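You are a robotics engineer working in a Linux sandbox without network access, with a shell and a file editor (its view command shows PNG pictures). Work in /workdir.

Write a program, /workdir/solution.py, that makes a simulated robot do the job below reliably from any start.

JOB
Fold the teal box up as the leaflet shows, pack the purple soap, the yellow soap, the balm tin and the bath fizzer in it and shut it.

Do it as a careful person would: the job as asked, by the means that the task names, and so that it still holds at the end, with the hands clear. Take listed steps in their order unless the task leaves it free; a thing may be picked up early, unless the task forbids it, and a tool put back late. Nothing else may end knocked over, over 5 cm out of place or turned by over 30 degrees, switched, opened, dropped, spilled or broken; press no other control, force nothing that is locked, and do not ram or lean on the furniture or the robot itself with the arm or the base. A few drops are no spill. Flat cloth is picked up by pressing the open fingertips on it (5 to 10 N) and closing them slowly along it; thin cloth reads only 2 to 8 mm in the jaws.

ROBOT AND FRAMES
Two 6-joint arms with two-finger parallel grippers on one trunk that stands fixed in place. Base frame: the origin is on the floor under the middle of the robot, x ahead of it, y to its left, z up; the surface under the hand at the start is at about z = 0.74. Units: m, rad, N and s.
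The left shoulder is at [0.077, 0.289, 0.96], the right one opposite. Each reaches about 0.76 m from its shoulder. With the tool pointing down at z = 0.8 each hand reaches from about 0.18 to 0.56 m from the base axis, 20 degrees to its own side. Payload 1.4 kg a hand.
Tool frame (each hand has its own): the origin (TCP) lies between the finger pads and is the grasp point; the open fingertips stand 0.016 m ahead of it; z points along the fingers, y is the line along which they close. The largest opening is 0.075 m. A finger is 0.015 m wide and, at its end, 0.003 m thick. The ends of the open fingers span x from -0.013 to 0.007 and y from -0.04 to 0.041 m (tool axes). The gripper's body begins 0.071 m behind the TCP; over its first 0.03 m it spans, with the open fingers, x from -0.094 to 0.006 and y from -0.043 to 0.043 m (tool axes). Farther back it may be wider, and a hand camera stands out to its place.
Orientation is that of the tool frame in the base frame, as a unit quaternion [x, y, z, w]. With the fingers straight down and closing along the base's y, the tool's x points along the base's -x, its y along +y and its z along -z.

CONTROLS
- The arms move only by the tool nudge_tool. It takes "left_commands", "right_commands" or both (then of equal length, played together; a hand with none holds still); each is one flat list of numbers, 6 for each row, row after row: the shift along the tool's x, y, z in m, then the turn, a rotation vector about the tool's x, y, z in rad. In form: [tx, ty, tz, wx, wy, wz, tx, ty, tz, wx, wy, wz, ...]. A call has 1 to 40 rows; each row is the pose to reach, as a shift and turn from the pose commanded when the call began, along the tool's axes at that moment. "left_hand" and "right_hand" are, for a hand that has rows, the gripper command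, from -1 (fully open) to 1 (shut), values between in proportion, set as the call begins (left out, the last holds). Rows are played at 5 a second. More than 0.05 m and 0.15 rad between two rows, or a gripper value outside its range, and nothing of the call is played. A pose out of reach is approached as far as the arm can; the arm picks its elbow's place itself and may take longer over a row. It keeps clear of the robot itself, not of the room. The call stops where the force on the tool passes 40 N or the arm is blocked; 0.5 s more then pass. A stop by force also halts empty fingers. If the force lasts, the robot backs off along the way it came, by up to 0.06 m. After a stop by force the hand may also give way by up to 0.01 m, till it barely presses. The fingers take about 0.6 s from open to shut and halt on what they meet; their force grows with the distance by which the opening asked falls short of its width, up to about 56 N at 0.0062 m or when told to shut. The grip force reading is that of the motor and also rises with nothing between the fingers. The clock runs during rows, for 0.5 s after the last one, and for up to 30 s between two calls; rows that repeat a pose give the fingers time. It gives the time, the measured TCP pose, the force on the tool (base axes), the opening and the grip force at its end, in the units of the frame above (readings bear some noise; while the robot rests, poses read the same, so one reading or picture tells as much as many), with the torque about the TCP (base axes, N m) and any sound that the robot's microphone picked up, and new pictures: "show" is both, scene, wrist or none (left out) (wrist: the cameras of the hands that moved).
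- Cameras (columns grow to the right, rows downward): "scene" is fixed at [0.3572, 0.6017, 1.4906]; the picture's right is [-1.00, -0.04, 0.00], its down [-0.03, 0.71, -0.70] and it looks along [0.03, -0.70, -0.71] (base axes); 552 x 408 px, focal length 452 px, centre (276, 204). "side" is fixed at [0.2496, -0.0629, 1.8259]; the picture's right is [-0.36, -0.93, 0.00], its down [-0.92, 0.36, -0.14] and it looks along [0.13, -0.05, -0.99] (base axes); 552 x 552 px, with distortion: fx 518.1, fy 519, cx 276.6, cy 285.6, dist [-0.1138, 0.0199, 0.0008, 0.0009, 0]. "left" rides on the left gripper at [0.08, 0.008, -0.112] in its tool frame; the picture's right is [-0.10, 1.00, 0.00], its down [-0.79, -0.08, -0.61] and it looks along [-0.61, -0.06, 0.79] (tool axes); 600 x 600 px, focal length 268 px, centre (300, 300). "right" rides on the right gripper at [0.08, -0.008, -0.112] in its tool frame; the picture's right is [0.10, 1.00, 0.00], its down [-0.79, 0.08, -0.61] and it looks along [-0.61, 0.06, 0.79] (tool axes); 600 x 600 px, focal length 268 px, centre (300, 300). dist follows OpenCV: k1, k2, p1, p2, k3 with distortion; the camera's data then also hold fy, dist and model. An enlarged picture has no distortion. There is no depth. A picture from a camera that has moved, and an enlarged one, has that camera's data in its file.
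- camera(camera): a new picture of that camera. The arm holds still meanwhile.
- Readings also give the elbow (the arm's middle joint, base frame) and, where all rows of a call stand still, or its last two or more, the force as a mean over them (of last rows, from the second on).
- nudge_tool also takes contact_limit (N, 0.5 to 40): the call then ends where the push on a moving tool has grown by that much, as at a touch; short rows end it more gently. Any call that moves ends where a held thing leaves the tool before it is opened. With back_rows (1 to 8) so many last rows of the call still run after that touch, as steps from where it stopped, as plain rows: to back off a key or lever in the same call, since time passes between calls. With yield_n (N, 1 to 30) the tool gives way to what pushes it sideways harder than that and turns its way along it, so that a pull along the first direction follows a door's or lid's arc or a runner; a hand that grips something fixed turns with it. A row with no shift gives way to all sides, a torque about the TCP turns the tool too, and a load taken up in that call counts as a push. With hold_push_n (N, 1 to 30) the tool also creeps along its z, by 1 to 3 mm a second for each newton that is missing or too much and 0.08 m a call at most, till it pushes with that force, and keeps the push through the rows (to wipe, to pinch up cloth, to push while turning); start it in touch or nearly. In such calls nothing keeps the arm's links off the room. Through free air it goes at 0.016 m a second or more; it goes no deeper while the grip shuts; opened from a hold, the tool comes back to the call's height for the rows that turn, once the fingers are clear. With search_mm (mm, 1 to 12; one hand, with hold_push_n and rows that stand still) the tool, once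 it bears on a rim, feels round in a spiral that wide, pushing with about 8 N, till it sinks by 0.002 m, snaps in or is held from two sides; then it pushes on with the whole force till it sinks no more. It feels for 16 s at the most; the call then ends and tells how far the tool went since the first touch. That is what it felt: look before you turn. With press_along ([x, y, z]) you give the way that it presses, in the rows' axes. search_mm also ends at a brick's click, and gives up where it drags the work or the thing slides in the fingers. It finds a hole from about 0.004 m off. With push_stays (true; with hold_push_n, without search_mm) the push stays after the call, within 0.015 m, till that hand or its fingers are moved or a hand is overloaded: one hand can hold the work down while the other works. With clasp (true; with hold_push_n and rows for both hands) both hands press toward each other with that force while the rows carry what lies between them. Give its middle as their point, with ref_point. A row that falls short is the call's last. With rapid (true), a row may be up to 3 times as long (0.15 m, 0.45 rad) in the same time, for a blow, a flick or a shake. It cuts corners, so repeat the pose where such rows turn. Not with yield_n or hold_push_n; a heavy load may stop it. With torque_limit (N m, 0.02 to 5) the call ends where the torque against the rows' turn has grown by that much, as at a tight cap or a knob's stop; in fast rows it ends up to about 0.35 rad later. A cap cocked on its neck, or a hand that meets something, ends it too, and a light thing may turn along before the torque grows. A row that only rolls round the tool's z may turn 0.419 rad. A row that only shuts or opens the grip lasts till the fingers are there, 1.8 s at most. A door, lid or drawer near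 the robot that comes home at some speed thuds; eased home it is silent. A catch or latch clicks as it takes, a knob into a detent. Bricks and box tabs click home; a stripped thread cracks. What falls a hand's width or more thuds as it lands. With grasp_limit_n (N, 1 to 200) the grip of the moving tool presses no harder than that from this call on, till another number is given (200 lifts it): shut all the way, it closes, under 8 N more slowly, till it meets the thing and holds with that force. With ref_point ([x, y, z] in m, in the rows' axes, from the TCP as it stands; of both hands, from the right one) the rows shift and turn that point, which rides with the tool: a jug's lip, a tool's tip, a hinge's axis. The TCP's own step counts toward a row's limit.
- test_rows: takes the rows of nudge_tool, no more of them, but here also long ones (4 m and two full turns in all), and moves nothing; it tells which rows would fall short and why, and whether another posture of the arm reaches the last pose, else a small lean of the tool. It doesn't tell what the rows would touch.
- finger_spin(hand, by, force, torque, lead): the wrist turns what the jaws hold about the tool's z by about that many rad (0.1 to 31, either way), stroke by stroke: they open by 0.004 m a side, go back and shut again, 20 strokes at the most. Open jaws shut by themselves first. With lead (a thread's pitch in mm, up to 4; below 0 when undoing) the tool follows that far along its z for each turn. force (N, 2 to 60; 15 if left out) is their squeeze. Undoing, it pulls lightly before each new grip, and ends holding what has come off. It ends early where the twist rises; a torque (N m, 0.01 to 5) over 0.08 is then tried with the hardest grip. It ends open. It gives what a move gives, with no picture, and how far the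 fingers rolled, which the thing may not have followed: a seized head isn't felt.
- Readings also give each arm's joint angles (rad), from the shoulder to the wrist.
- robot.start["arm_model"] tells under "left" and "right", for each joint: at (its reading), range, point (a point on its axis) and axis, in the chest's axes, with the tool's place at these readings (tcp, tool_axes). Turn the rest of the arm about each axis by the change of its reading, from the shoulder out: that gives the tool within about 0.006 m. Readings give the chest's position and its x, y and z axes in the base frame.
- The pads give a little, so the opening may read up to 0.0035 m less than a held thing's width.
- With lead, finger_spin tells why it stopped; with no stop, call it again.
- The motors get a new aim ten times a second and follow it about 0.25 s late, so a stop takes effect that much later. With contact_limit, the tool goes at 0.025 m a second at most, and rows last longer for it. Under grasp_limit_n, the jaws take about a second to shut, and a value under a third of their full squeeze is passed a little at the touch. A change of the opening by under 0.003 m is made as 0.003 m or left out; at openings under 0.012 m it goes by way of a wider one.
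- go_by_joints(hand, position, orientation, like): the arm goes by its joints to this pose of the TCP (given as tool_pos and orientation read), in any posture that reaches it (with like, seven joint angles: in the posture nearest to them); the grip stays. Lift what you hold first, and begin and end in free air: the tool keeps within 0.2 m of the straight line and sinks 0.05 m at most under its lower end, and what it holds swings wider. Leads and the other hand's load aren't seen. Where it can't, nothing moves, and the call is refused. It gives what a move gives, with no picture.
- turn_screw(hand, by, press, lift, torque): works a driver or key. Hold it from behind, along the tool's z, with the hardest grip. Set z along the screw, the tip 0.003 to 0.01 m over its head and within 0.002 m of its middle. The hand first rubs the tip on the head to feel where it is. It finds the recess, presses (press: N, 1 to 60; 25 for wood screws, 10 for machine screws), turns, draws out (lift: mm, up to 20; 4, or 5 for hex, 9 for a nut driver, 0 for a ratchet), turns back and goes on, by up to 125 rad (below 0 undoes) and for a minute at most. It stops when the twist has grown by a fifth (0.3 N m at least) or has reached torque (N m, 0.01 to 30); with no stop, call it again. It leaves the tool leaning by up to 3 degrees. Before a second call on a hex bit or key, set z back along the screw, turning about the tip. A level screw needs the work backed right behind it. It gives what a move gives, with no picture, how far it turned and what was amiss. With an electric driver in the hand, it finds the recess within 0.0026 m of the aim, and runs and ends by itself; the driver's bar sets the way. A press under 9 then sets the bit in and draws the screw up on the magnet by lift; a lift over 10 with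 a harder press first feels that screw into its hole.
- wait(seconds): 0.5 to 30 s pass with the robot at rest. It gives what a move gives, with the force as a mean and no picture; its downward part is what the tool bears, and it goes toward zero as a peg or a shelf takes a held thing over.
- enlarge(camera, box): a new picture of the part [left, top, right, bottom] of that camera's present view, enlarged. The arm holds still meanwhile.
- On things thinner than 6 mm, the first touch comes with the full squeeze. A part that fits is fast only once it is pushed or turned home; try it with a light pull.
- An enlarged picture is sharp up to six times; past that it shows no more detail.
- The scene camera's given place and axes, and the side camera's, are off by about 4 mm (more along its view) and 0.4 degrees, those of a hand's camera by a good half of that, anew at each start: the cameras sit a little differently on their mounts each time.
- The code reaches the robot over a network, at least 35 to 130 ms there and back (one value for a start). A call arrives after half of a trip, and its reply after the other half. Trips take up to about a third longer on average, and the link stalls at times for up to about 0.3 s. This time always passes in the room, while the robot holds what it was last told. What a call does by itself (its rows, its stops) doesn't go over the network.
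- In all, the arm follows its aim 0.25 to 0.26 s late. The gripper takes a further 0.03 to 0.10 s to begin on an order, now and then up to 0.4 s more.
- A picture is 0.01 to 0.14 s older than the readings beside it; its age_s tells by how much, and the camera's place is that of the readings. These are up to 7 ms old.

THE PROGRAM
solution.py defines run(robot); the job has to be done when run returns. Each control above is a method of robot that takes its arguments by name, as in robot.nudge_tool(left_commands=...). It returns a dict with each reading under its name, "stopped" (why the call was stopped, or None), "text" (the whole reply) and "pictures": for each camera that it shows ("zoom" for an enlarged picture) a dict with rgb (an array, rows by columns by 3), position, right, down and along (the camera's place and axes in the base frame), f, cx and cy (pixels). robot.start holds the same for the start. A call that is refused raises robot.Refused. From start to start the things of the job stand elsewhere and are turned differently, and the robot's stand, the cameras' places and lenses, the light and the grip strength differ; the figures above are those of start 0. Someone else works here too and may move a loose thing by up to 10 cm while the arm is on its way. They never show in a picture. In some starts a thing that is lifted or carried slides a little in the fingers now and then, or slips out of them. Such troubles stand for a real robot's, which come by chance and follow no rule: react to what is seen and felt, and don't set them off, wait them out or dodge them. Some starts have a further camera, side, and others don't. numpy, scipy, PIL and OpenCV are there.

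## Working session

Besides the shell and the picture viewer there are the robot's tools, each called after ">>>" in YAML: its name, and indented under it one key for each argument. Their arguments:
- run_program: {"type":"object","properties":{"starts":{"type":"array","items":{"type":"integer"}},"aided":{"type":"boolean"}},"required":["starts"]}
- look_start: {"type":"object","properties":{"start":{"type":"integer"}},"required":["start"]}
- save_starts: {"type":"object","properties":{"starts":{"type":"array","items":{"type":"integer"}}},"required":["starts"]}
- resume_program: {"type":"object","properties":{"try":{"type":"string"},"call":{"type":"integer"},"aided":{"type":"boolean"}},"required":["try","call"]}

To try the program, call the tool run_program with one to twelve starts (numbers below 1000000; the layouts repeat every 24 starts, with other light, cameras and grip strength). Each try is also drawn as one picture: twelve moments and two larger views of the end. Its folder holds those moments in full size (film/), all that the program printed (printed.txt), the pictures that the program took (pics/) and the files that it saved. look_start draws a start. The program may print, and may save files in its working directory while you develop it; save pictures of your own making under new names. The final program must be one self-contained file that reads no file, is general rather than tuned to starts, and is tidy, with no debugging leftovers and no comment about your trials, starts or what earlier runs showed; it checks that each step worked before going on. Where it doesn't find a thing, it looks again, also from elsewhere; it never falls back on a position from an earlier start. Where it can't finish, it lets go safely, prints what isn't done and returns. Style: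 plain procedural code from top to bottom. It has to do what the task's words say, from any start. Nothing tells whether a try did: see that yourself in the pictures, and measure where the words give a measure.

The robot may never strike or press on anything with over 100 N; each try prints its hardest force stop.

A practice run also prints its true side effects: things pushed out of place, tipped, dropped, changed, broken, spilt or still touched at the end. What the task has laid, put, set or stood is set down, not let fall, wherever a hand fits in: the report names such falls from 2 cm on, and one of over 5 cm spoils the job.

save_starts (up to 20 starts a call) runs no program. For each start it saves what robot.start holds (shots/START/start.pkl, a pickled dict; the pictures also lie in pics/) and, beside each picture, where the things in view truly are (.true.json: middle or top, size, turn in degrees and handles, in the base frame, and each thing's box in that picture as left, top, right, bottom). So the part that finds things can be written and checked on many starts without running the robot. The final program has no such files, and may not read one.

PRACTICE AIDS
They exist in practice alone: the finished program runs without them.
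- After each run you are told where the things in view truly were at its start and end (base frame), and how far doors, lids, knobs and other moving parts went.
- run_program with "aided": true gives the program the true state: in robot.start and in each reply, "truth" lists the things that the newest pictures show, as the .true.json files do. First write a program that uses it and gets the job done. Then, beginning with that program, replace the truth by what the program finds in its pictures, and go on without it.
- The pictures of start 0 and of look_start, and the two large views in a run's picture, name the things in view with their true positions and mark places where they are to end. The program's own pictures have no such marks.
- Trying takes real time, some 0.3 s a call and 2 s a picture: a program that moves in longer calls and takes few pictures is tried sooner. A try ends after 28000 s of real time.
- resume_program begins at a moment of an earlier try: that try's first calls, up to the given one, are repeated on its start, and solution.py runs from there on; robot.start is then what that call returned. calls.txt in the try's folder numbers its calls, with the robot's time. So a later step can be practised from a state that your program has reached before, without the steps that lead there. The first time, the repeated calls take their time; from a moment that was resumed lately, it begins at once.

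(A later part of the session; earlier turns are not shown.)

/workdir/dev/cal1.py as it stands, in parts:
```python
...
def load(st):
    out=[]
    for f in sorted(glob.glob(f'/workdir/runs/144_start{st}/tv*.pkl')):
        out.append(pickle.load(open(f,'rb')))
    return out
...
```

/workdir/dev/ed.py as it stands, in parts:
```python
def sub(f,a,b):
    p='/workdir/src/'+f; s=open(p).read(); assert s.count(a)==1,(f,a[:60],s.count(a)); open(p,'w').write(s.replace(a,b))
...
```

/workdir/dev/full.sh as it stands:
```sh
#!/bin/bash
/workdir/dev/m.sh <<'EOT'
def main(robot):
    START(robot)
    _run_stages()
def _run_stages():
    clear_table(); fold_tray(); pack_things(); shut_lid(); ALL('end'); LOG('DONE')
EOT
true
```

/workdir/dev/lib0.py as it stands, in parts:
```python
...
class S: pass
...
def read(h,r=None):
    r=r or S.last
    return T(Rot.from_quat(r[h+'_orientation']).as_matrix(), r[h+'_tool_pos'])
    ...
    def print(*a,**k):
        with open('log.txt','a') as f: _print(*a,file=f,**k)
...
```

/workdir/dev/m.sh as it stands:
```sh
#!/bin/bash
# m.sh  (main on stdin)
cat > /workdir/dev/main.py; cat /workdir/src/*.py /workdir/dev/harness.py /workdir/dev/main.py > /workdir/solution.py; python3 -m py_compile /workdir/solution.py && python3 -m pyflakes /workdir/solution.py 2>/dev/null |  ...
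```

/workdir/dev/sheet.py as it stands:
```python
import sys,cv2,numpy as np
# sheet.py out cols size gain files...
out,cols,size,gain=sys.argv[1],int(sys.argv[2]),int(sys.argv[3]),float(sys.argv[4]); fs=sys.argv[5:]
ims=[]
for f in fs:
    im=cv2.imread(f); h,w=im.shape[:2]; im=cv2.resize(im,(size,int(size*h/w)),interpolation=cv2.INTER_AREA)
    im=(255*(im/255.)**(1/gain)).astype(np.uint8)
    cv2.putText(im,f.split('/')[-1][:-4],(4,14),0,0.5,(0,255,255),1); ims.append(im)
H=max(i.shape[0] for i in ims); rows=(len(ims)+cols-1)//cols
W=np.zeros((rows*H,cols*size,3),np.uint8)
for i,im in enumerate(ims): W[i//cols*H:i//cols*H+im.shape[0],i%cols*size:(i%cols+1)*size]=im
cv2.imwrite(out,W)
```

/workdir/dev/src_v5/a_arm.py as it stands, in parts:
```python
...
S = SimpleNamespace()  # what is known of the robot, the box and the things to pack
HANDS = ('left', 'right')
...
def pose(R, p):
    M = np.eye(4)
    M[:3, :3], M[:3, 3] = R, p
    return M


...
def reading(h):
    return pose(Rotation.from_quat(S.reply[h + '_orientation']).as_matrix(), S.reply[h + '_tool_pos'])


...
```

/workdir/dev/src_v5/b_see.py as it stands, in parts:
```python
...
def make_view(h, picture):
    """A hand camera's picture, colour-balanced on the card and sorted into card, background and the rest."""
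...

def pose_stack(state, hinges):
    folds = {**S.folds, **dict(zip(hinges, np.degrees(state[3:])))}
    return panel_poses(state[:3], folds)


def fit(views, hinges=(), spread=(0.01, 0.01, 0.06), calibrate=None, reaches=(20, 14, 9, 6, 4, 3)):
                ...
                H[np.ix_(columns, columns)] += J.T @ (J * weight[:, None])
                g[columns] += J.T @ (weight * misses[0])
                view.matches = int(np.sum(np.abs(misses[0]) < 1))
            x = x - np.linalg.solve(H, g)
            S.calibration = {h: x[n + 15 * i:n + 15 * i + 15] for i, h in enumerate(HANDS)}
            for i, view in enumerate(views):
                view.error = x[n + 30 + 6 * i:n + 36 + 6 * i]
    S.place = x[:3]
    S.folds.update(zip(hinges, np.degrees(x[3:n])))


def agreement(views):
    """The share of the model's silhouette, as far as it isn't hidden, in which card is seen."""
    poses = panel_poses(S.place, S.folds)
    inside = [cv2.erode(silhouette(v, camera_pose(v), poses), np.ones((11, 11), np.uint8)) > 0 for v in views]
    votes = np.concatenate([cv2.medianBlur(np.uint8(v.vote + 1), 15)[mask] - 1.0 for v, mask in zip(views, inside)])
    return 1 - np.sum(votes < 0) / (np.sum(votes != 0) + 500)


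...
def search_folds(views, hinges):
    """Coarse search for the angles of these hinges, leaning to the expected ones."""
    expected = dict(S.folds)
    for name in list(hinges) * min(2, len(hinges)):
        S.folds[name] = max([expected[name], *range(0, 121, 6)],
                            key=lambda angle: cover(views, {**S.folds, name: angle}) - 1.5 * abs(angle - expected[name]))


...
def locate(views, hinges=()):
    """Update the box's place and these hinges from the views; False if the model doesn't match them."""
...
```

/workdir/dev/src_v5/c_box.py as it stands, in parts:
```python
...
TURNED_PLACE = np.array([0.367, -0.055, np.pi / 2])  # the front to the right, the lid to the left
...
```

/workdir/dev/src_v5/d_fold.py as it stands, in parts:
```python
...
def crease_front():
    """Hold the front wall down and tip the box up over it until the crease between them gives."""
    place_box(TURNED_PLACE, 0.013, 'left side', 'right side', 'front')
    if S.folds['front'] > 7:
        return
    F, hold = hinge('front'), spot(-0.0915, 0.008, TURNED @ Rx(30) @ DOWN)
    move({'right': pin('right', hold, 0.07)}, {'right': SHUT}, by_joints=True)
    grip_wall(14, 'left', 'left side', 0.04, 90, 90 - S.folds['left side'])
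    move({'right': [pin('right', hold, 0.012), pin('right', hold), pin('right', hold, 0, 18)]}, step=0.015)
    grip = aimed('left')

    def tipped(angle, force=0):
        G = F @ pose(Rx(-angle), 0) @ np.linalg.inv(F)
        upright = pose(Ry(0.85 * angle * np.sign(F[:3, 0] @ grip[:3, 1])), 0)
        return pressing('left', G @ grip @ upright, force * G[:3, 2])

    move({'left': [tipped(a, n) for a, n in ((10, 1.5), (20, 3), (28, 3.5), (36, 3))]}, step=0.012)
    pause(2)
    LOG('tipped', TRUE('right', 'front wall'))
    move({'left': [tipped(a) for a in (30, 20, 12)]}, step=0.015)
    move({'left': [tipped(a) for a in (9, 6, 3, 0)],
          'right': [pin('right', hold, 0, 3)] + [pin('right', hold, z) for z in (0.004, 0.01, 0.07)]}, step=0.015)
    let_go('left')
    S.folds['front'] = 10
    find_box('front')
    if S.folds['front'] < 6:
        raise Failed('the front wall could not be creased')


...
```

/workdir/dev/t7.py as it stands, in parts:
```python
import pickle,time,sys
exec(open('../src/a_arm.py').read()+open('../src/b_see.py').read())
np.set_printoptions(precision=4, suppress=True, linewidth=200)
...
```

```bash
cd /workdir && cat runs/158_start138/pics/257_left.json; ls runs/158_start137/pics | tail -24 | grep png | tr '\n' ' '; cat > dev/replay.py <<'EOF'
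import glob,json,pickle,sys
exec(''.join(open(f).read() for f in sorted(glob.glob('/workdir/src/*.py'))))
np.set_printoptions(precision=4, suppress=True, linewidth=200)
def LOG(*a): pass
def load_ck(ck):
    d,n,t=pickle.load(open('/workdir/runs/'+ck+'.pkl','rb')); vars(S).update(d)
def cam(d): return pose(np.c_[d['right'],d['down'],d['along']],d['position'])
MOUNT={}
def mounts(start):
    r=pickle.load(open(f'/workdir/shots/{start}/start.pkl','rb')); S.reply=r
    for h in HANDS: MOUNT[h]=np.linalg.inv(reading(h))@cam(r['pictures'][h])
def view(run,n):
    f=glob.glob(f'/workdir/runs/{run}/pics/{n:03d}_*.json')[0]; h=f.split('_')[-1][:-5]
    d=json.load(open(f)); d['rgb']=cv2.imread(f[:-4]+'png')[...,::-1]
    M=cam(d)@np.linalg.inv(MOUNT[h]); S.reply={h+'_orientation':Rotation.from_matrix(M[:3,:3]).as_quat(),h+'_tool_pos':M[:3,3]}
    return make_view(h,d)
EOF
ls shots | head -50 | tr '\n' ' '
```

```text
{"position": [0.2154, 0.1431, 1.063], "right": [0.0518, 0.9983, -0.027], "down": [0.7942, -0.0248, 0.6072], "along": [0.6054, -0.0529, -0.7941], "f": 268.4, "cx": 300.0, "cy": 300.0, "age_s": 0.096}285_left.png 286_right.png 288_left.png 289_right.png 300_left.png 301_right.png 316_left.png 317_right.png 330_left.png 331_right.png 344_left.png 345_right.png 0 1 10 11 12 13 14 15 16 17 18 19 2 20 21 22 23 3 4 5 6 7 8 9 
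```

>>> save_starts:
  starts: [137,138]

```text
shots/137: start.pkl, pics/000_scene.true.json, pics/000_right.true.json, pics/000_left.true.json, pics/000_side.true.json
shots/138: start.pkl, pics/000_scene.true.json, pics/000_right.true.json, pics/000_left.true.json, pics/000_side.true.json
```

```bash
cd /workdir && python3 - <<'EOF'
exec(open('dev/replay.py').read())
for s,pics in ((138,(245,257,271,285,297,311)),(137,(288,300,316,330,344))):
    load_ck(f'160_start{s}/ck_fold_ears'); mounts(s)
    for i,n in enumerate(pics):
        if i==1: S.place=TURNED_PLACE
        v=[view(f'158_start{s}',n),view(f'158_start{s}',n+1)]
        ok=locate(v,['left side','right side','front'])
        print(s,n,ok,S.place,{k:round(S.folds[k]) for k in ('left side','right side','front')},agreement(v),[x.matches for x in v])
EOF
python3 dev/sheet.py /tmp/s.png 5 380 1.6 runs/158_start138/pics/{258,272,286,298,312}_right.png runs/158_start137/pics/{289,301,317,331,345}_right.png
```

```text
138 245 True [0.3758 0.0752 0.0009] {'left side': 78, 'right side': 74, 'front': 0} 1.0 [177, 214]
138 257 True [ 0.3709 -0.0632  1.5711] {'left side': 140, 'right side': 81, 'front': 0} 1.0 [245, 269]
138 271 True [ 0.3392 -0.0725  1.5492] {'left side': 123, 'right side': 75, 'front': 1} 0.9993245031903532 [186, 172]
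138 285 True [ 0.3385 -0.0736  1.5523] {'left side': 70, 'right side': 79, 'front': 1} 1.0 [215, 229]
138 297 True [ 0.3669 -0.0549  1.5761] {'left side': 148, 'right side': 85, 'front': -1} 1.0 [200, 178]
138 311 True [ 0.3537 -0.1105  1.5667] {'left side': 172, 'right side': 82, 'front': 0} 1.0 [238, 257]
137 288 True [ 0.3793  0.0818 -0.0344] {'left side': 77, 'right side': 75, 'front': 0} 1.0 [185, 209]
137 300 True [ 0.3688 -0.061   1.5738] {'left side': 81, 'right side': 80, 'front': 1} 1.0 [279, 309]
137 316 True [ 0.3757 -0.064   1.5773] {'left side': 153, 'right side': 84, 'front': 5} 1.0 [191, 193]
137 330 True [ 0.3432 -0.0747  1.5555] {'left side': 154, 'right side': 79, 'front': 7} 1.0 [239, 257]
137 344 True [ 0.3353 -0.0742  1.5355] {'left side': 142, 'right side': 74, 'front': 6} 0.9985774485331615 [179, 161]
```

View /tmp/s.png

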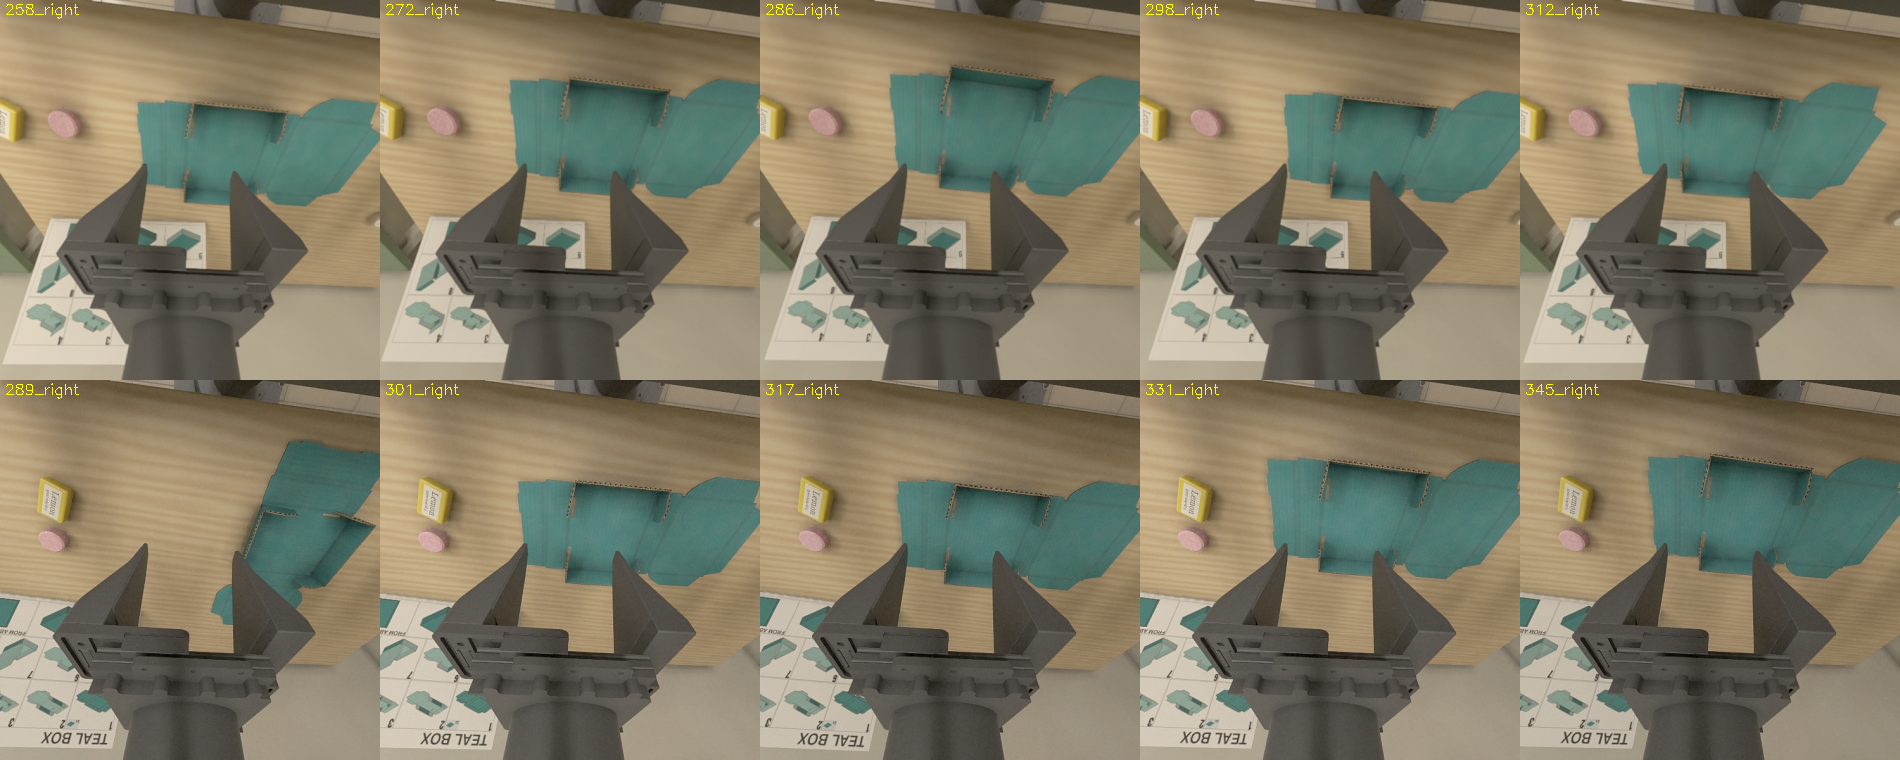

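```bash
cd /workdir && cat > solution.py <<'EOF'
def run(robot):
    r=robot.start
    print(r['stopped']); print('\n'.join(l for l in r['text'].split('\n') if 'chest' not in l and 'moment' not in l))
EOF
grep -h "STOP" runs/1[3-6]*/log.txt | cut -c1-220 | tail -30
```

```text
60 !!STOP 50 stopped in row 10 (right hand): the held thing left the tool; the commanded pose is now the measured one []
37 !!STOP 34 stopped in row 10 (left hand): the held thing left the tool; the commanded pose is now the measured one []
115 !!STOP 88 stopped in row 8 (left hand): the held thing left the tool; the commanded pose is now the measured one []
286 !!STOP 215 stopped in row 3 (right hand): the arm was blocked; the commanded pose is now the measured one []
475 !!STOP 335 stopped in row 2 (right hand): the force on the tool passed its limit at 40 N (the readings are from after the stop); the commanded pose is now the measured one []
232 !!STOP 214 stopped in row 4 (left hand): the force on the tool passed its limit at 40 N (the readings are from after the stop); the commanded pose is now the measured one []
528 !!STOP 360 stopped in row 9 (right hand): the held thing left the tool; the commanded pose is now the measured one []
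56 !!STOP 50 stopped in row 8 (right hand): the held thing left the tool; the commanded pose is now the measured one []
182 !!STOP 152 stopped in row 2 (left hand): the force on the tool passed its limit at 40 N (the readings are from after the stop); the commanded pose is now the measured one []
537 !!STOP 391 stopped in row 7 (right hand): the held thing left the tool; the commanded pose is now the measured one []
566 !!STOP 398 stopped in row 6 (left hand): the held thing left the tool; the commanded pose is now the measured one []
180 !!STOP 153 stopped in row 3 (left hand): the force on the tool passed its limit at 40 N (the readings are from after the stop); the commanded pose is now the measured one []
37 !!STOP 34 stopped in row 9 (left hand): the held thing left the tool; the commanded pose is now the measured one []
455 !!STOP 305 None ["far as the arm can: row 1 (row 1: the arm can't take that pose from this posture; short by 0.0 m and 0.07 rad)"]
552 !!STOP 356 stopped in row 9 (left hand): the held thing left the tool; the commanded pose is now the measured one []
603 !!STOP 402 stopped in row 10 (left hand): the held thing left the tool; the commanded pose is now the measured one []
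57 !!STOP 50 stopped in row 5 (left hand): the held thing left the tool; the commanded pose is now the measured one []
362 !!STOP 244 None ["oached as far as the arm can: row 3 (row 3: the arm would meet the robot's body; short by 0.005 m and 0.0 rad)"]
384 !!STOP 257 None ["oached as far as the arm can: row 3 (row 3: the arm would meet the robot's body; short by 0.006 m and 0.0 rad)"]
406 !!STOP 270 None ["oached as far as the arm can: row 3 (row 3: the arm would meet the robot's body; short by 0.007 m and 0.0 rad)"]
429 !!STOP 283 None ["oached as far as the arm can: row 3 (row 3: the arm would meet the robot's body; short by 0.006 m and 0.0 rad)"]
451 !!STOP 296 None ["oached as far as the arm can: row 3 (row 3: the arm would meet the robot's body; short by 0.007 m and 0.0 rad)"]
473 !!STOP 309 None ["oached as far as the arm can: row 3 (row 3: the arm would meet the robot's body; short by 0.007 m and 0.0 rad)"]
140 !!STOP 104 stopped in row 8 (left hand): the held thing left the tool; the commanded pose is now the measured one []
```

>>> resume_program:
  try: "158_start137"
  call: 267

```text
start 137: the program ran to its end; ended at 445 s after 0 calls; force stops 0; side effects: gift box front is still touched; picture: runs/162_start137/film.png
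truly, at the start (base frame, m): teal box middle [0.331, -0.127, 0.741], turned -67.0 degrees; purple soap middle [0.245, 0.113, 0.751], turned -143.0 degrees; teal box inside top [0.333, -0.127, 0.743], turned -67.0 degrees; yellow soap middle [0.316, -0.412, 0.751], turned -83.0 degrees; balm tin middle [0.395, 0.201, 0.75], turned -34.0 degrees; bath fizzer middle [0.465, -0.37, 0.752], turned -128.0 degrees; teal box left side middle [0.287, -0.023, 0.741], turned to 0.0 degrees (shut 90.0, open 0.0); teal box left back ear middle [0.377, 0.015, 0.741], turned to 0.0 degrees (shut 90.0, open 0.0); teal box left front ear middle [0.195, -0.062, 0.741], turned to -0.0 degrees (shut 90.0, open 0.0); teal box right front ear middle [0.283, -0.27, 0.741], turned to -0.0 degrees (shut 90.0, open 0.0); teal box left lid wing middle [0.47, 0.043, 0.741], turned to 0.0 degrees (shut 90.0, open 0.0); teal box back wall middle [0.422, -0.089, 0.741], turned to -0.0 degrees (shut 90.0, open 0.0); teal box front wall middle [0.241, -0.166, 0.741], turned to -0.0 degrees (shut 90.0, open 0.0); teal box right side middle [0.375, -0.231, 0.741], turned to 0.0 degrees (shut 90.0, open 0.0); teal box wall top middle [0.218, -0.175, 0.741], turned to -0.0 degrees (shut 90.0, open 0.0); teal box inner wall middle [0.195, -0.185, 0.741], turned to -0.0 degrees (shut 90.0, open 0.0)
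truly, at the end (base frame, m): teal box middle [0.37, -0.06, 0.742], turned 0.0 degrees; purple soap middle [0.419, 0.443, 0.751], turned 150.0 degrees; teal box inside top [0.37, -0.058, 0.743], turned 0.0 degrees; yellow soap middle [0.328, -0.375, 0.751], turned -27.0 degrees; balm tin middle [0.331, 0.438, 0.75], turned 12.0 degrees; bath fizzer middle [0.406, -0.404, 0.752], turned 87.0 degrees; teal box front wall middle [0.37, -0.158, 0.743], turned to 4.4 degrees (shut 90.0, open 0.0); teal box wall top middle [0.37, -0.183, 0.745], turned to 0.2 degrees (shut 90.0, open 0.0); teal box inner wall middle [0.37, -0.207, 0.747], turned to 0.0 degrees (shut 90.0, open 0.0); teal box left front ear middle [0.302, -0.137, 0.767], turned to 80.6 degrees (shut 90.0, open 0.0); teal box left side middle [0.276, -0.059, 0.763], turned to 80.9 degrees (shut 90.0, open 0.0); teal box right front ear middle [0.439, -0.134, 0.767], turned to 87.6 degrees (shut 90.0, open 0.0); teal box left back ear middle [0.3, 0.017, 0.766], turned to 83.6 degrees (shut 90.0, open 0.0); teal box right side middle [0.466, -0.06, 0.763], turned to 80.1 degrees (shut 90.0, open 0.0); teal box back wall middle [0.371, 0.039, 0.742], turned to -0.1 degrees (shut 90.0, open 0.0); teal box right back ear middle [0.442, 0.015, 0.767], turned to 85.5 degrees (shut 90.0, open 0.0)
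truly, parts that move: teal box left side turns from 90 (shut) to 0 (open) degrees: 0 at the start, 0 to 136.5 on the way, 80.9 at the end; teal box left back ear turns from 90 (shut) to 0 (open) degrees: 0 at the start, -4.3 to 145.4 on the way, 83.6 at the end; teal box left front ear turns from 90 (shut) to 0 (open) degrees: -0 at the start, -4.4 to 140.6 on the way, 80.6 at the end; teal box right front ear turns from 90 (shut) to 0 (open) degrees: -0 at the start, -2.1 to 152.4 on the way, 87.6 at the end; teal box left lid wing turns from 90 (shut) to 0 (open) degrees: 0 at the start, 0 to 0.3 on the way, 0.3 at the end; teal box back wall turns from 90 (shut) to 0 (open) degrees: -0 at the start, -0.1 to 0.1 on the way, -0.1 at the end; teal box front wall turns from 90 (shut) to 0 (open) degrees: -0 at the start, -0 to 4.4 on the way, 4.4 at the end; teal box right side turns from 90 (shut) to 0 (open) degrees: 0 at the start, 0 to 135.4 on the way, 80.1 at the end
stopped in row 10 (left hand): the held thing left the tool; the commanded pose is now the measured one
t: 444.6
left_tool_pos: [0.2724, -0.0848, 0.8491]
left_orientation: [0.727, 0.676, 0.098, 0.065]
left_ft_force: [0.8, 1.1, 1.0]
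left_grip_width: 0.0008
left_finger_force: 0.1
left_joint angles: [1.196, 0.843, 0.0, 1.182, 1.066, 1.799, -0.456]
left_elbow: [0.14, 0.0979, 1.1361]
right_tool_pos: [0.3578, -0.1599, 0.7581]
right_orientation: [0.014, 0.964, 0.264, -0.007]
right_ft_force: [-1.3, 1.4, 2.0]
right_grip_width: 0.0
right_finger_force: 41.6
right_joint angles: [0.157, 0.654, 0.0, 2.042, 0.358, 1.042, 0.211]
right_elbow: [0.239, -0.272, 1.1688]
left joints allow a turn about the tool's z of: [1.571, -2.618]
stopped in row 10 (left hand): the held thing left the tool; the commanded pose is now the measured one
```

```bash
cd /workdir && grep -h "found .*{'front': [0-9-]*}" runs/1[3-6]*/log.txt | grep -o "'front': [0-9-]*" | sort -k2 -n | uniq -c | tr '\n' ';'; echo; for k in 'left side' 'right side' 'left wing' 'right wing' 'tuck' 'top' 'inner' 'back' 'lid'; do echo "$k: $(grep -h "found" runs/1[4-6]*/log.txt | grep -o "'$k': [0-9-]*" | awk '{print int(($NF+0.5)/5)*5}' | sort -n | uniq -c | awk '{printf "%s:%s ", $2,$1}')"; done; grep -h " set " runs/155*/log.txt | awk '{print $3,$4,$6,$5}' | sort | awk '{k=$1" "$2; if ($1=="tuck") {k="tuck"; v=$4} else v=$3; a[k]=a[k]" "int(v)} END{for(k in a) print k,a[k]}'
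```

```text
      1 'front': -1;      1 'front': 0;      1 'front': 1;     15 'front': 11;     25 'front': 12;      7 'front': 13;      1 'front': 51;      1 'front': 87;      5 'front': 88;     21 'front': 89;     20 'front': 90;
left side: 0:79 5:4 10:40 15:7 20:1 70:16 75:82 80:82 85:4 110:1 130:1 135:5 
right side: 0:57 5:2 10:48 15:2 70:61 75:46 80:95 85:1 90:2 
left wing: 0:66 5:5 10:6 15:32 20:2 25:2 60:2 65:9 
right wing: 0:43 5:8 10:4 15:31 60:4 65:1 70:9 
tuck: 0:50 5:4 10:38 15:24 40:12 60:3 65:38 70:2 
top: 0:2 5:35 10:10 25:1 40:9 45:39 50:14 55:37 60:4 
inner: 0:6 5:12 10:32 15:4 30:3 
back: 0:56 5:11 15:21 20:99 
lid: 0:163 15:12 20:12 80:1 85:5 90:74 
tuck  68 68 69 69 69 70 70 71 71 74 74
right wing  102 104 105 106 106 106 107 107 107 107 71 98
right side  80 81 81 82 82 82 82 82 83 83 83 84
left wing  103 104 104 104 104 105 105 106 106 107 107 63 63 64 64 65
left side  78 78 78 79 79 80 80 80 80 80 81 82
```

```bash
cd /workdir && python3 - <<'EOF'
exec(open('dev/ed.py').read())
sub('b_see.py',"""    S.folds.update(zip(hinges, np.degrees(x[3:n])))
""","""    S.folds.update({name: min(angle, upmost(name)) for name, angle in zip(hinges, np.degrees(x[3:n]))})
""")
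sub('b_see.py',"""def pose_stack(state, hinges):""","""def upmost(name):
    \"\"\"The greatest angle at which a flap can stay; seen edge-on, it may seem to lean farther in.\"\"\"
    return 82 if name.endswith('side') else 108


def pose_stack(state, hinges):""")
sub('b_see.py',"*range(0, 121, 6)]","*range(0, upmost(name) + 1, 6)]")
sub('d_fold.py',"if S.folds['front'] > 7:","if S.folds['front'] > 9:")
sub('d_fold.py',"if S.folds['front'] < 6:","if S.folds['front'] < 8:")
EOF
python3 - <<'EOF'
exec(open('/workdir/dev/replay.py').read())
for s,pics in ((138,(245,257,271,285,297,311)),(137,(288,300,316,330,344))):
    load_ck(f'160_start{s}/ck_fold_ears'); mounts(s)
    for i,n in enumerate(pics):
        if i==1: S.place=TURNED_PLACE
        v=[view(f'158_start{s}',n),view(f'158_start{s}',n+1)]
        ok=locate(v,['left side','right side','front'])
        print(s,n,ok,S.place,{k:round(S.folds[k]) for k in ('left side','right side','front')},agreement(v),[x.matches for x in v])
EOF
grep -h "tipped" runs/1[2-6]*/log.txt | grep -v None | awk '{print $3}' | tr '\n' ' '; grep -h "FAILED" runs/1[4-5]*/log.txt | cut -d' ' -f3- | sort | uniq -c | sort -rn | head -40
```

```text
138 245 True [0.3758 0.0752 0.0009] {'left side': 78, 'right side': 74, 'front': 0} 1.0 [177, 214]
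138 257 True [ 0.3714 -0.0633  1.5725] {'left side': 80, 'right side': 81, 'front': 0} 1.0 [284, 311]
138 271 True [ 0.3439 -0.0733  1.5635] {'left side': 80, 'right side': 80, 'front': 1} 1.0 [215, 224]
138 285 True [ 0.3385 -0.0736  1.5523] {'left side': 70, 'right side': 79, 'front': 1} 1.0 [215, 229]
138 297 True [ 0.3668 -0.0552  1.5757] {'left side': 82, 'right side': 82, 'front': -1} 1.0 [175, 158]
138 311 True [ 0.3542 -0.1106  1.5679] {'left side': 82, 'right side': 82, 'front': 0} 1.0 [230, 259]
137 288 True [ 0.3793  0.0818 -0.0344] {'left side': 77, 'right side': 75, 'front': 0} 1.0 [185, 209]
137 300 True [ 0.3688 -0.0611  1.5737] {'left side': 81, 'right side': 80, 'front': 1} 1.0 [279, 309]
137 316 True [ 0.3757 -0.0641  1.5772] {'left side': 81, 'right side': 82, 'front': 5} 1.0 [183, 190]
137 330 True [ 0.344  -0.0748  1.5572] {'left side': 82, 'right side': 80, 'front': 7} 1.0 [271, 267]
137 344 True [ 0.3405 -0.0747  1.5515] {'left side': 81, 'right side': 79, 'front': 7} 1.0 [215, 229]
fw=35.1 fw=34.9 fw=33.9 fw=34.7 fw=34.6 fw=34.9 fw=34.9 fw=35.6 fw=34.0 fw=35.2 fw=34.3 fw=34.3 fw=34.6 fw=35.0 fw=34.4 fw=35.1 fw=34.3 fw=34.7 fw=35.7 fw=32.9 fw=34.9 fw=34.7 fw=33.6 fw=34.7 fw=34.2 fw=34.5 fw=34.9 fw=33.3 fw=33.4 fw=34.4 fw=32.5 fw=34.5 fw=34.6 fw=35.3 fw=34.4 fw=33.7 fw=35.6 fw=33.9 fw=34.5 fw=38.0 fw=33.8 fw=33.0 fw=34.1 fw=34.3 fw=35.0 fw=34.5 fw=33.6 fw=36.0 fw=34.7      12 crease_back [] the back wall could not be creased
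     11 fold_flap ['left wing'] the left wing does not stay in
      9 fold_flap ['right wing'] the right wing does not go over
      8 park ['balm tin'] the balm tin is not where it was seen
      7 fold_ears ['right'] a move was cut short
      6 park ['yellow soap'] the yellow soap is not where it was seen
      6 park ['purple soap'] the purple soap is not where it was seen
      6 lock_front [] the inner wall is not between the fingers
      6 fold_ears ['right'] the right ears do not stay in
      6 crease_side ['left'] the card is not between the fingers
      5 fold_flap ['right wing'] the right wing does not stay in
      5 find_blank [] the flat box was not found
      4 park ['bath fizzer'] the bath fizzer is not where it was seen
      4 fold_flap ['left wing'] the left wing does not come up
      4 fold_ears ['right'] the card is not between the fingers
      3 park ['balm tin'] a move was cut short
      3 pack ['purple soap'] the purple soap is not where it was seen
      3 pack ['bath fizzer'] the bath fizzer is not where it was seen
      3 crease_front [] the front wall could not be creased
      2 park ['yellow soap'] a move was cut short
      2 pack ['purple soap'] a move was cut short
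      2 pack ['bath fizzer'] a move was cut short
      2 crease_side ['left'] a move was cut short
      1 park ['purple soap'] a move was cut short
      1 pack ['balm tin'] a move was cut short
      1 lock_front [] the front wall does not stay up
      1 lock_front [] a move was cut short
      1 fold_flap ['tuck'] the box was lost from sight
      1 crease_side ['right'] a move was cut short
      1 crease_front [] a move was cut short
```

```bash
cd /workdir && dev/full.sh
```

```text
(no output)
```

>>> run_program:
  starts: [143,144,145,146,147,148,149,150,151,152,153,154]

```text
start 143: the program ran to its end; ended at 1037 s after 629 calls; force stops 0; side effects: none; picture: runs/163_start143/film.png
truly, at the start (base frame, m): teal box middle [0.401, 0.146, 0.741], turned -91.0 degrees; purple soap middle [0.282, 0.376, 0.751], turned 52.0 degrees; teal box inside top [0.402, 0.146, 0.743], turned -91.0 degrees; yellow soap middle [0.435, -0.123, 0.751], turned 0.0 degrees; balm tin middle [0.382, 0.371, 0.75], turned -11.0 degrees; bath fizzer middle [0.299, -0.161, 0.752], turned -36.0 degrees; teal box right front ear middle [0.299, 0.035, 0.741], turned to -0.0 degrees (shut 90.0, open 0.0); teal box left front ear middle [0.302, 0.261, 0.741], turned to -0.0 degrees (shut 90.0, open 0.0); teal box left side middle [0.402, 0.26, 0.741], turned to 0.0 degrees (shut 90.0, open 0.0); teal box wall top middle [0.278, 0.148, 0.741], turned to -0.0 degrees (shut 90.0, open 0.0); teal box front wall middle [0.302, 0.148, 0.741], turned to -0.0 degrees (shut 90.0, open 0.0); teal box right side middle [0.399, 0.033, 0.741], turned to 0.0 degrees (shut 90.0, open 0.0); teal box inner wall middle [0.253, 0.148, 0.741], turned to 0.0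 degrees (shut 90.0, open 0.0); teal box left back ear middle [0.5, 0.258, 0.741], turned to 0.0 degrees (shut 90.0, open 0.0); teal box right back ear middle [0.497, 0.032, 0.741], turned to 0.0 degrees (shut 90.0, open 0.0); teal box back wall middle [0.499, 0.145, 0.741], turned to -0.0 degrees (shut 90.0, open 0.0)
truly, at the end (base frame, m): teal box middle [0.375, -0.069, 0.741], turned -1.0 degrees; purple soap middle [0.415, -0.031, 0.754], turned -1.0 degrees; teal box inside top [0.375, -0.068, 0.743], turned -1.0 degrees; balm tin middle [0.334, -0.028, 0.753], turned 8.0 degrees; bath fizzer middle [0.331, -0.085, 0.755], turned -58.0 degrees; teal box wall top middle [0.374, -0.143, 0.785], turned to 88.0 degrees (shut 90.0, open 0.0); teal box left front ear middle [0.309, -0.142, 0.763], turned to 89.5 degrees (shut 90.0, open 0.0); teal box left lid wing middle [0.29, -0.064, 0.768], turned to 96.1 degrees (shut 90.0, open 0.0); teal box lid middle [0.375, -0.062, 0.784], turned to 93.0 degrees (shut 90.0, open 0.0); teal box lid flap middle [0.374, -0.135, 0.767], turned to 86.5 degrees (shut 90.0, open 0.0); teal box inner wall middle [0.374, -0.139, 0.764], turned to 91.1 degrees (shut 90.0, open 0.0); teal box left side middle [0.283, -0.068, 0.763], turned to 89.1 degrees (shut 90.0, open 0.0); teal box front wall middle [0.374, -0.146, 0.763], turned to 89.3 degrees (shut 90.0, open 0.0); teal box left back ear middle [0.309, 0.005, 0.763], turned to 89.3 degrees (shut 90.0, open 0.0); teal box right front ear middle [0.439, -0.144, 0.763], turned to 89.5 degrees (shut 90.0, open 0.0); teal box back wall middle [0.376, 0.008, 0.763], turned to 87.3 degrees (shut 90.0, open 0.0)
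truly, parts that move: teal box right front ear turns from 90 (shut) to 0 (open) degrees: -0 at the start, -2.8 to 148.4 on the way, 89.5 at the end; teal box left front ear turns from 90 (shut) to 0 (open) degrees: -0 at the start, -4.3 to 145 on the way, 89.5 at the end; teal box left side turns from 90 (shut) to 0 (open) degrees: 0 at the start, 0 to 136.4 on the way, 89.1 at the end; teal box wall top turns from 90 (shut) to 0 (open) degrees: -0 at the start, -0 to 100 on the way, 88 at the end; teal box front wall turns from 90 (shut) to 0 (open) degrees: -0 at the start, -0 to 90.1 on the way, 89.3 at the end; teal box right side turns from 90 (shut) to 0 (open) degrees: 0 at the start, -0.1 to 135.7 on the way, 89.1 at the end; teal box inner wall turns from 90 (shut) to 0 (open) degrees: 0 at the start, 0 to 109.4 on the way, 91.1 at the end; teal box left back ear turns from 90 (shut) to 0 (open) degrees: 0 at the start, -4.3 to 148.1 on the way, 89.3 at the end

start 144: the program ran to its end; ended at 1053 s after 636 calls; force stops 0; side effects: none; picture: runs/163_start144/film.png
truly, at the start (base frame, m): teal box middle [0.394, 0.01, 0.741], turned -111.0 degrees; purple soap middle [0.426, 0.179, 0.751], turned 137.0 degrees; teal box inside top [0.396, 0.009, 0.743], turned -111.0 degrees; yellow soap middle [0.253, -0.265, 0.751], turned -175.0 degrees; balm tin middle [0.245, 0.231, 0.75], turned 130.0 degrees; bath fizzer middle [0.486, -0.266, 0.752], turned 159.0 degrees; teal box right side middle [0.354, -0.096, 0.741], turned to 0.0 degrees (shut 90.0, open 0.0); teal box left front ear middle [0.34, 0.151, 0.741], turned to -0.0 degrees (shut 90.0, open 0.0); teal box front wall middle [0.302, 0.045, 0.741], turned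 to -0.0 degrees (shut 90.0, open 0.0); teal box wall top middle [0.279, 0.054, 0.741], turned to -0.0 degrees (shut 90.0, open 0.0); teal box inner wall middle [0.256, 0.062, 0.741], turned to 0.0 degrees (shut 90.0, open 0.0); teal box right front ear middle [0.26, -0.06, 0.741], turned to -0.0 degrees (shut 90.0, open 0.0); teal box left side middle [0.434, 0.116, 0.741], turned to 0.0 degrees (shut 90.0, open 0.0); teal box right back ear middle [0.445, -0.13, 0.741], turned to 0.0 degrees (shut 90.0, open 0.0); teal box back wall middle [0.486, -0.025, 0.741], turned to -0.0 degrees (shut 90.0, open 0.0); teal box left back ear middle [0.525, 0.081, 0.741], turned to 0.0 degrees (shut 90.0, open 0.0)
truly, at the end (base frame, m): teal box middle [0.368, -0.07, 0.741], turned -1.0 degrees; purple soap middle [0.408, -0.033, 0.754], turned 178.0 degrees; teal box inside top [0.368, -0.069, 0.743], turned -1.0 degrees; balm tin middle [0.329, -0.033, 0.753], turned -169.0 degrees; bath fizzer middle [0.327, -0.088, 0.755], turned 78.0 degrees; teal box wall top middle [0.366, -0.144, 0.785], turned to 90.1 degrees (shut 90.0, open 0.0); teal box left front ear middle [0.302, -0.143, 0.763], turned to 89.5 degrees (shut 90.0, open 0.0); teal box lid middle [0.368, -0.063, 0.783], turned to 94.2 degrees (shut 90.0, open 0.0); teal box lid flap middle [0.366, -0.136, 0.764], turned to 85.4 degrees (shut 90.0, open 0.0); teal box inner wall middle [0.366, -0.14, 0.763], turned to 88.9 degrees (shut 90.0, open 0.0); teal box left lid wing middle [0.283, -0.064, 0.767], turned to 99.5 degrees (shut 90.0, open 0.0); teal box front wall middle [0.366, -0.147, 0.763], turned to 89.3 degrees (shut 90.0, open 0.0); teal box left side middle [0.276, -0.069, 0.763], turned to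 89.4 degrees (shut 90.0, open 0.0); teal box right front ear middle [0.431, -0.145, 0.763], turned to 89.5 degrees (shut 90.0, open 0.0); teal box left back ear middle [0.302, 0.004, 0.763], turned to 89.3 degrees (shut 90.0, open 0.0); teal box back wall middle [0.369, 0.007, 0.763], turned to 87.2 degrees (shut 90.0, open 0.0)
truly, parts that move: teal box right side turns from 90 (shut) to 0 (open) degrees: 0 at the start, 0 to 136 on the way, 89.4 at the end; teal box left front ear turns from 90 (shut) to 0 (open) degrees: -0 at the start, -3.4 to 144.7 on the way, 89.5 at the end; teal box front wall turns from 90 (shut) to 0 (open) degrees: -0 at the start, -0 to 89.9 on the way, 89.3 at the end; teal box wall top turns from 90 (shut) to 0 (open) degrees: -0 at the start, -0 to 100.9 on the way, 90.1 at the end; teal box inner wall turns from 90 (shut) to 0 (open) degrees: 0 at the start, -5 to 109.3 on the way, 88.9 at the end; teal box right front ear turns from 90 (shut) to 0 (open) degrees: -0 at the start, -3.3 to 147.9 on the way, 89.5 at the end; teal box left side turns from 90 (shut) to 0 (open) degrees: 0 at the start, 0 to 136 on the way, 89.4 at the end; teal box right back ear turns from 90 (shut) to 0 (open) degrees: 0 at the start, -3.3 to 147 on the way, 89.4 at the end

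start 145: the program ran to its end; ended at 1053 s after 645 calls; force stops 0; side effects: none; picture: runs/163_start145/film.png
truly, at the start (base frame, m): teal box middle [0.417, 0.082, 0.741], turned -86.0 degrees; purple soap middle [0.517, 0.274, 0.751], turned 9.0 degrees; teal box inside top [0.418, 0.082, 0.743], turned -86.0 degrees; yellow soap middle [0.409, -0.383, 0.751], turned 153.0 degrees; balm tin middle [0.338, 0.294, 0.75], turned -80.0 degrees; bath fizzer middle [0.62, -0.145, 0.752], turned -24.0 degrees; teal box left front ear middle [0.309, 0.188, 0.741], turned to -0.0 degrees (shut 90.0, open 0.0); teal box front wall middle [0.319, 0.075, 0.741], turned to -0.0 degrees (shut 90.0, open 0.0); teal box wall top middle [0.294, 0.074, 0.741], turned to -0.0 degrees (shut 90.0, open 0.0); teal box inner wall middle [0.269, 0.072, 0.741], turned to 0.0 degrees (shut 90.0, open 0.0); teal box right front ear middle [0.324, -0.038, 0.741], turned to -0.0 degrees (shut 90.0, open 0.0); teal box left side middle [0.409, 0.194, 0.741], turned to 0.0 degrees (shut 90.0, open 0.0); teal box right side middle [0.424, -0.031, 0.741], turned to 0.0 degrees (shut 90.0, open 0.0); teal box left back ear middle [0.507, 0.2, 0.741], turned to 0.0 degrees (shut 90.0, open 0.0); teal box back wall middle [0.515, 0.088, 0.741], turned to -0.0 degrees (shut 90.0, open 0.0); teal box right back ear middle [0.521, -0.025, 0.741], turned to 0.0 degrees (shut 90.0, open 0.0)
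truly, at the end (base frame, m): teal box middle [0.379, -0.074, 0.741], turned 0.0 degrees; purple soap middle [0.416, -0.036, 0.754], turned -1.0 degrees; teal box inside top [0.379, -0.073, 0.743], turned 0.0 degrees; yellow soap middle [0.339, -0.094, 0.754], turned 180.0 degrees; balm tin middle [0.343, -0.039, 0.753], turned -83.0 degrees; bath fizzer middle [0.415, -0.095, 0.755], turned -49.0 degrees; teal box wall top middle [0.38, -0.148, 0.785], turned to 88.3 degrees (shut 90.0, open 0.0); teal box left lid wing middle [0.295, -0.07, 0.769], turned to 98.6 degrees (shut 90.0, open 0.0); teal box lid middle [0.379, -0.067, 0.785], turned to 92.7 degrees (shut 90.0, open 0.0); teal box left side middle [0.287, -0.075, 0.763], turned to 89.0 degrees (shut 90.0, open 0.0); teal box lid flap middle [0.38, -0.139, 0.768], turned to 86.7 degrees (shut 90.0, open 0.0); teal box inner wall middle [0.38, -0.144, 0.764], turned to 90.8 degrees (shut 90.0, open 0.0); teal box front wall middle [0.38, -0.151, 0.763], turned to 89.3 degrees (shut 90.0, open 0.0); teal box left back ear middle [0.312, -0.001, 0.763], turned to 89.3 degrees (shut 90.0, open 0.0); teal box right front ear middle [0.444, -0.147, 0.763], turned to 89.5 degrees (shut 90.0, open 0.0); teal box back wall middle [0.379, 0.004, 0.763], turned to 87.1 degrees (shut 90.0, open 0.0)
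truly, parts that move: teal box left front ear turns from 90 (shut) to 0 (open) degrees: -0 at the start, -3.6 to 146.2 on the way, 89.5 at the end; teal box front wall turns from 90 (shut) to 0 (open) degrees: -0 at the start, -0 to 89.8 on the way, 89.3 at the end; teal box wall top turns from 90 (shut) to 0 (open) degrees: -0 at the start, -0 to 98.5 on the way, 88.3 at the end; teal box inner wall turns from 90 (shut) to 0 (open) degrees: 0 at the start, 0 to 107.8 on the way, 90.8 at the end; teal box right front ear turns from 90 (shut) to 0 (open) degrees: -0 at the start, -2.1 to 149.9 on the way, 89.5 at the end; teal box left side turns from 90 (shut) to 0 (open) degrees: 0 at the start, 0 to 136.1 on the way, 89 at the end; teal box right side turns from 90 (shut) to 0 (open) degrees: 0 at the start, 0 to 135.4 on the way, 89 at the end; teal box left back ear turns from 90 (shut) to 0 (open) degrees: 0 at the start, -3.6 to 145.9 on the way, 89.3 at the end

start 146: the program ran to its end; ended at 946 s after 608 calls; force stops 0; side effects: none; picture: runs/163_start146/film.png
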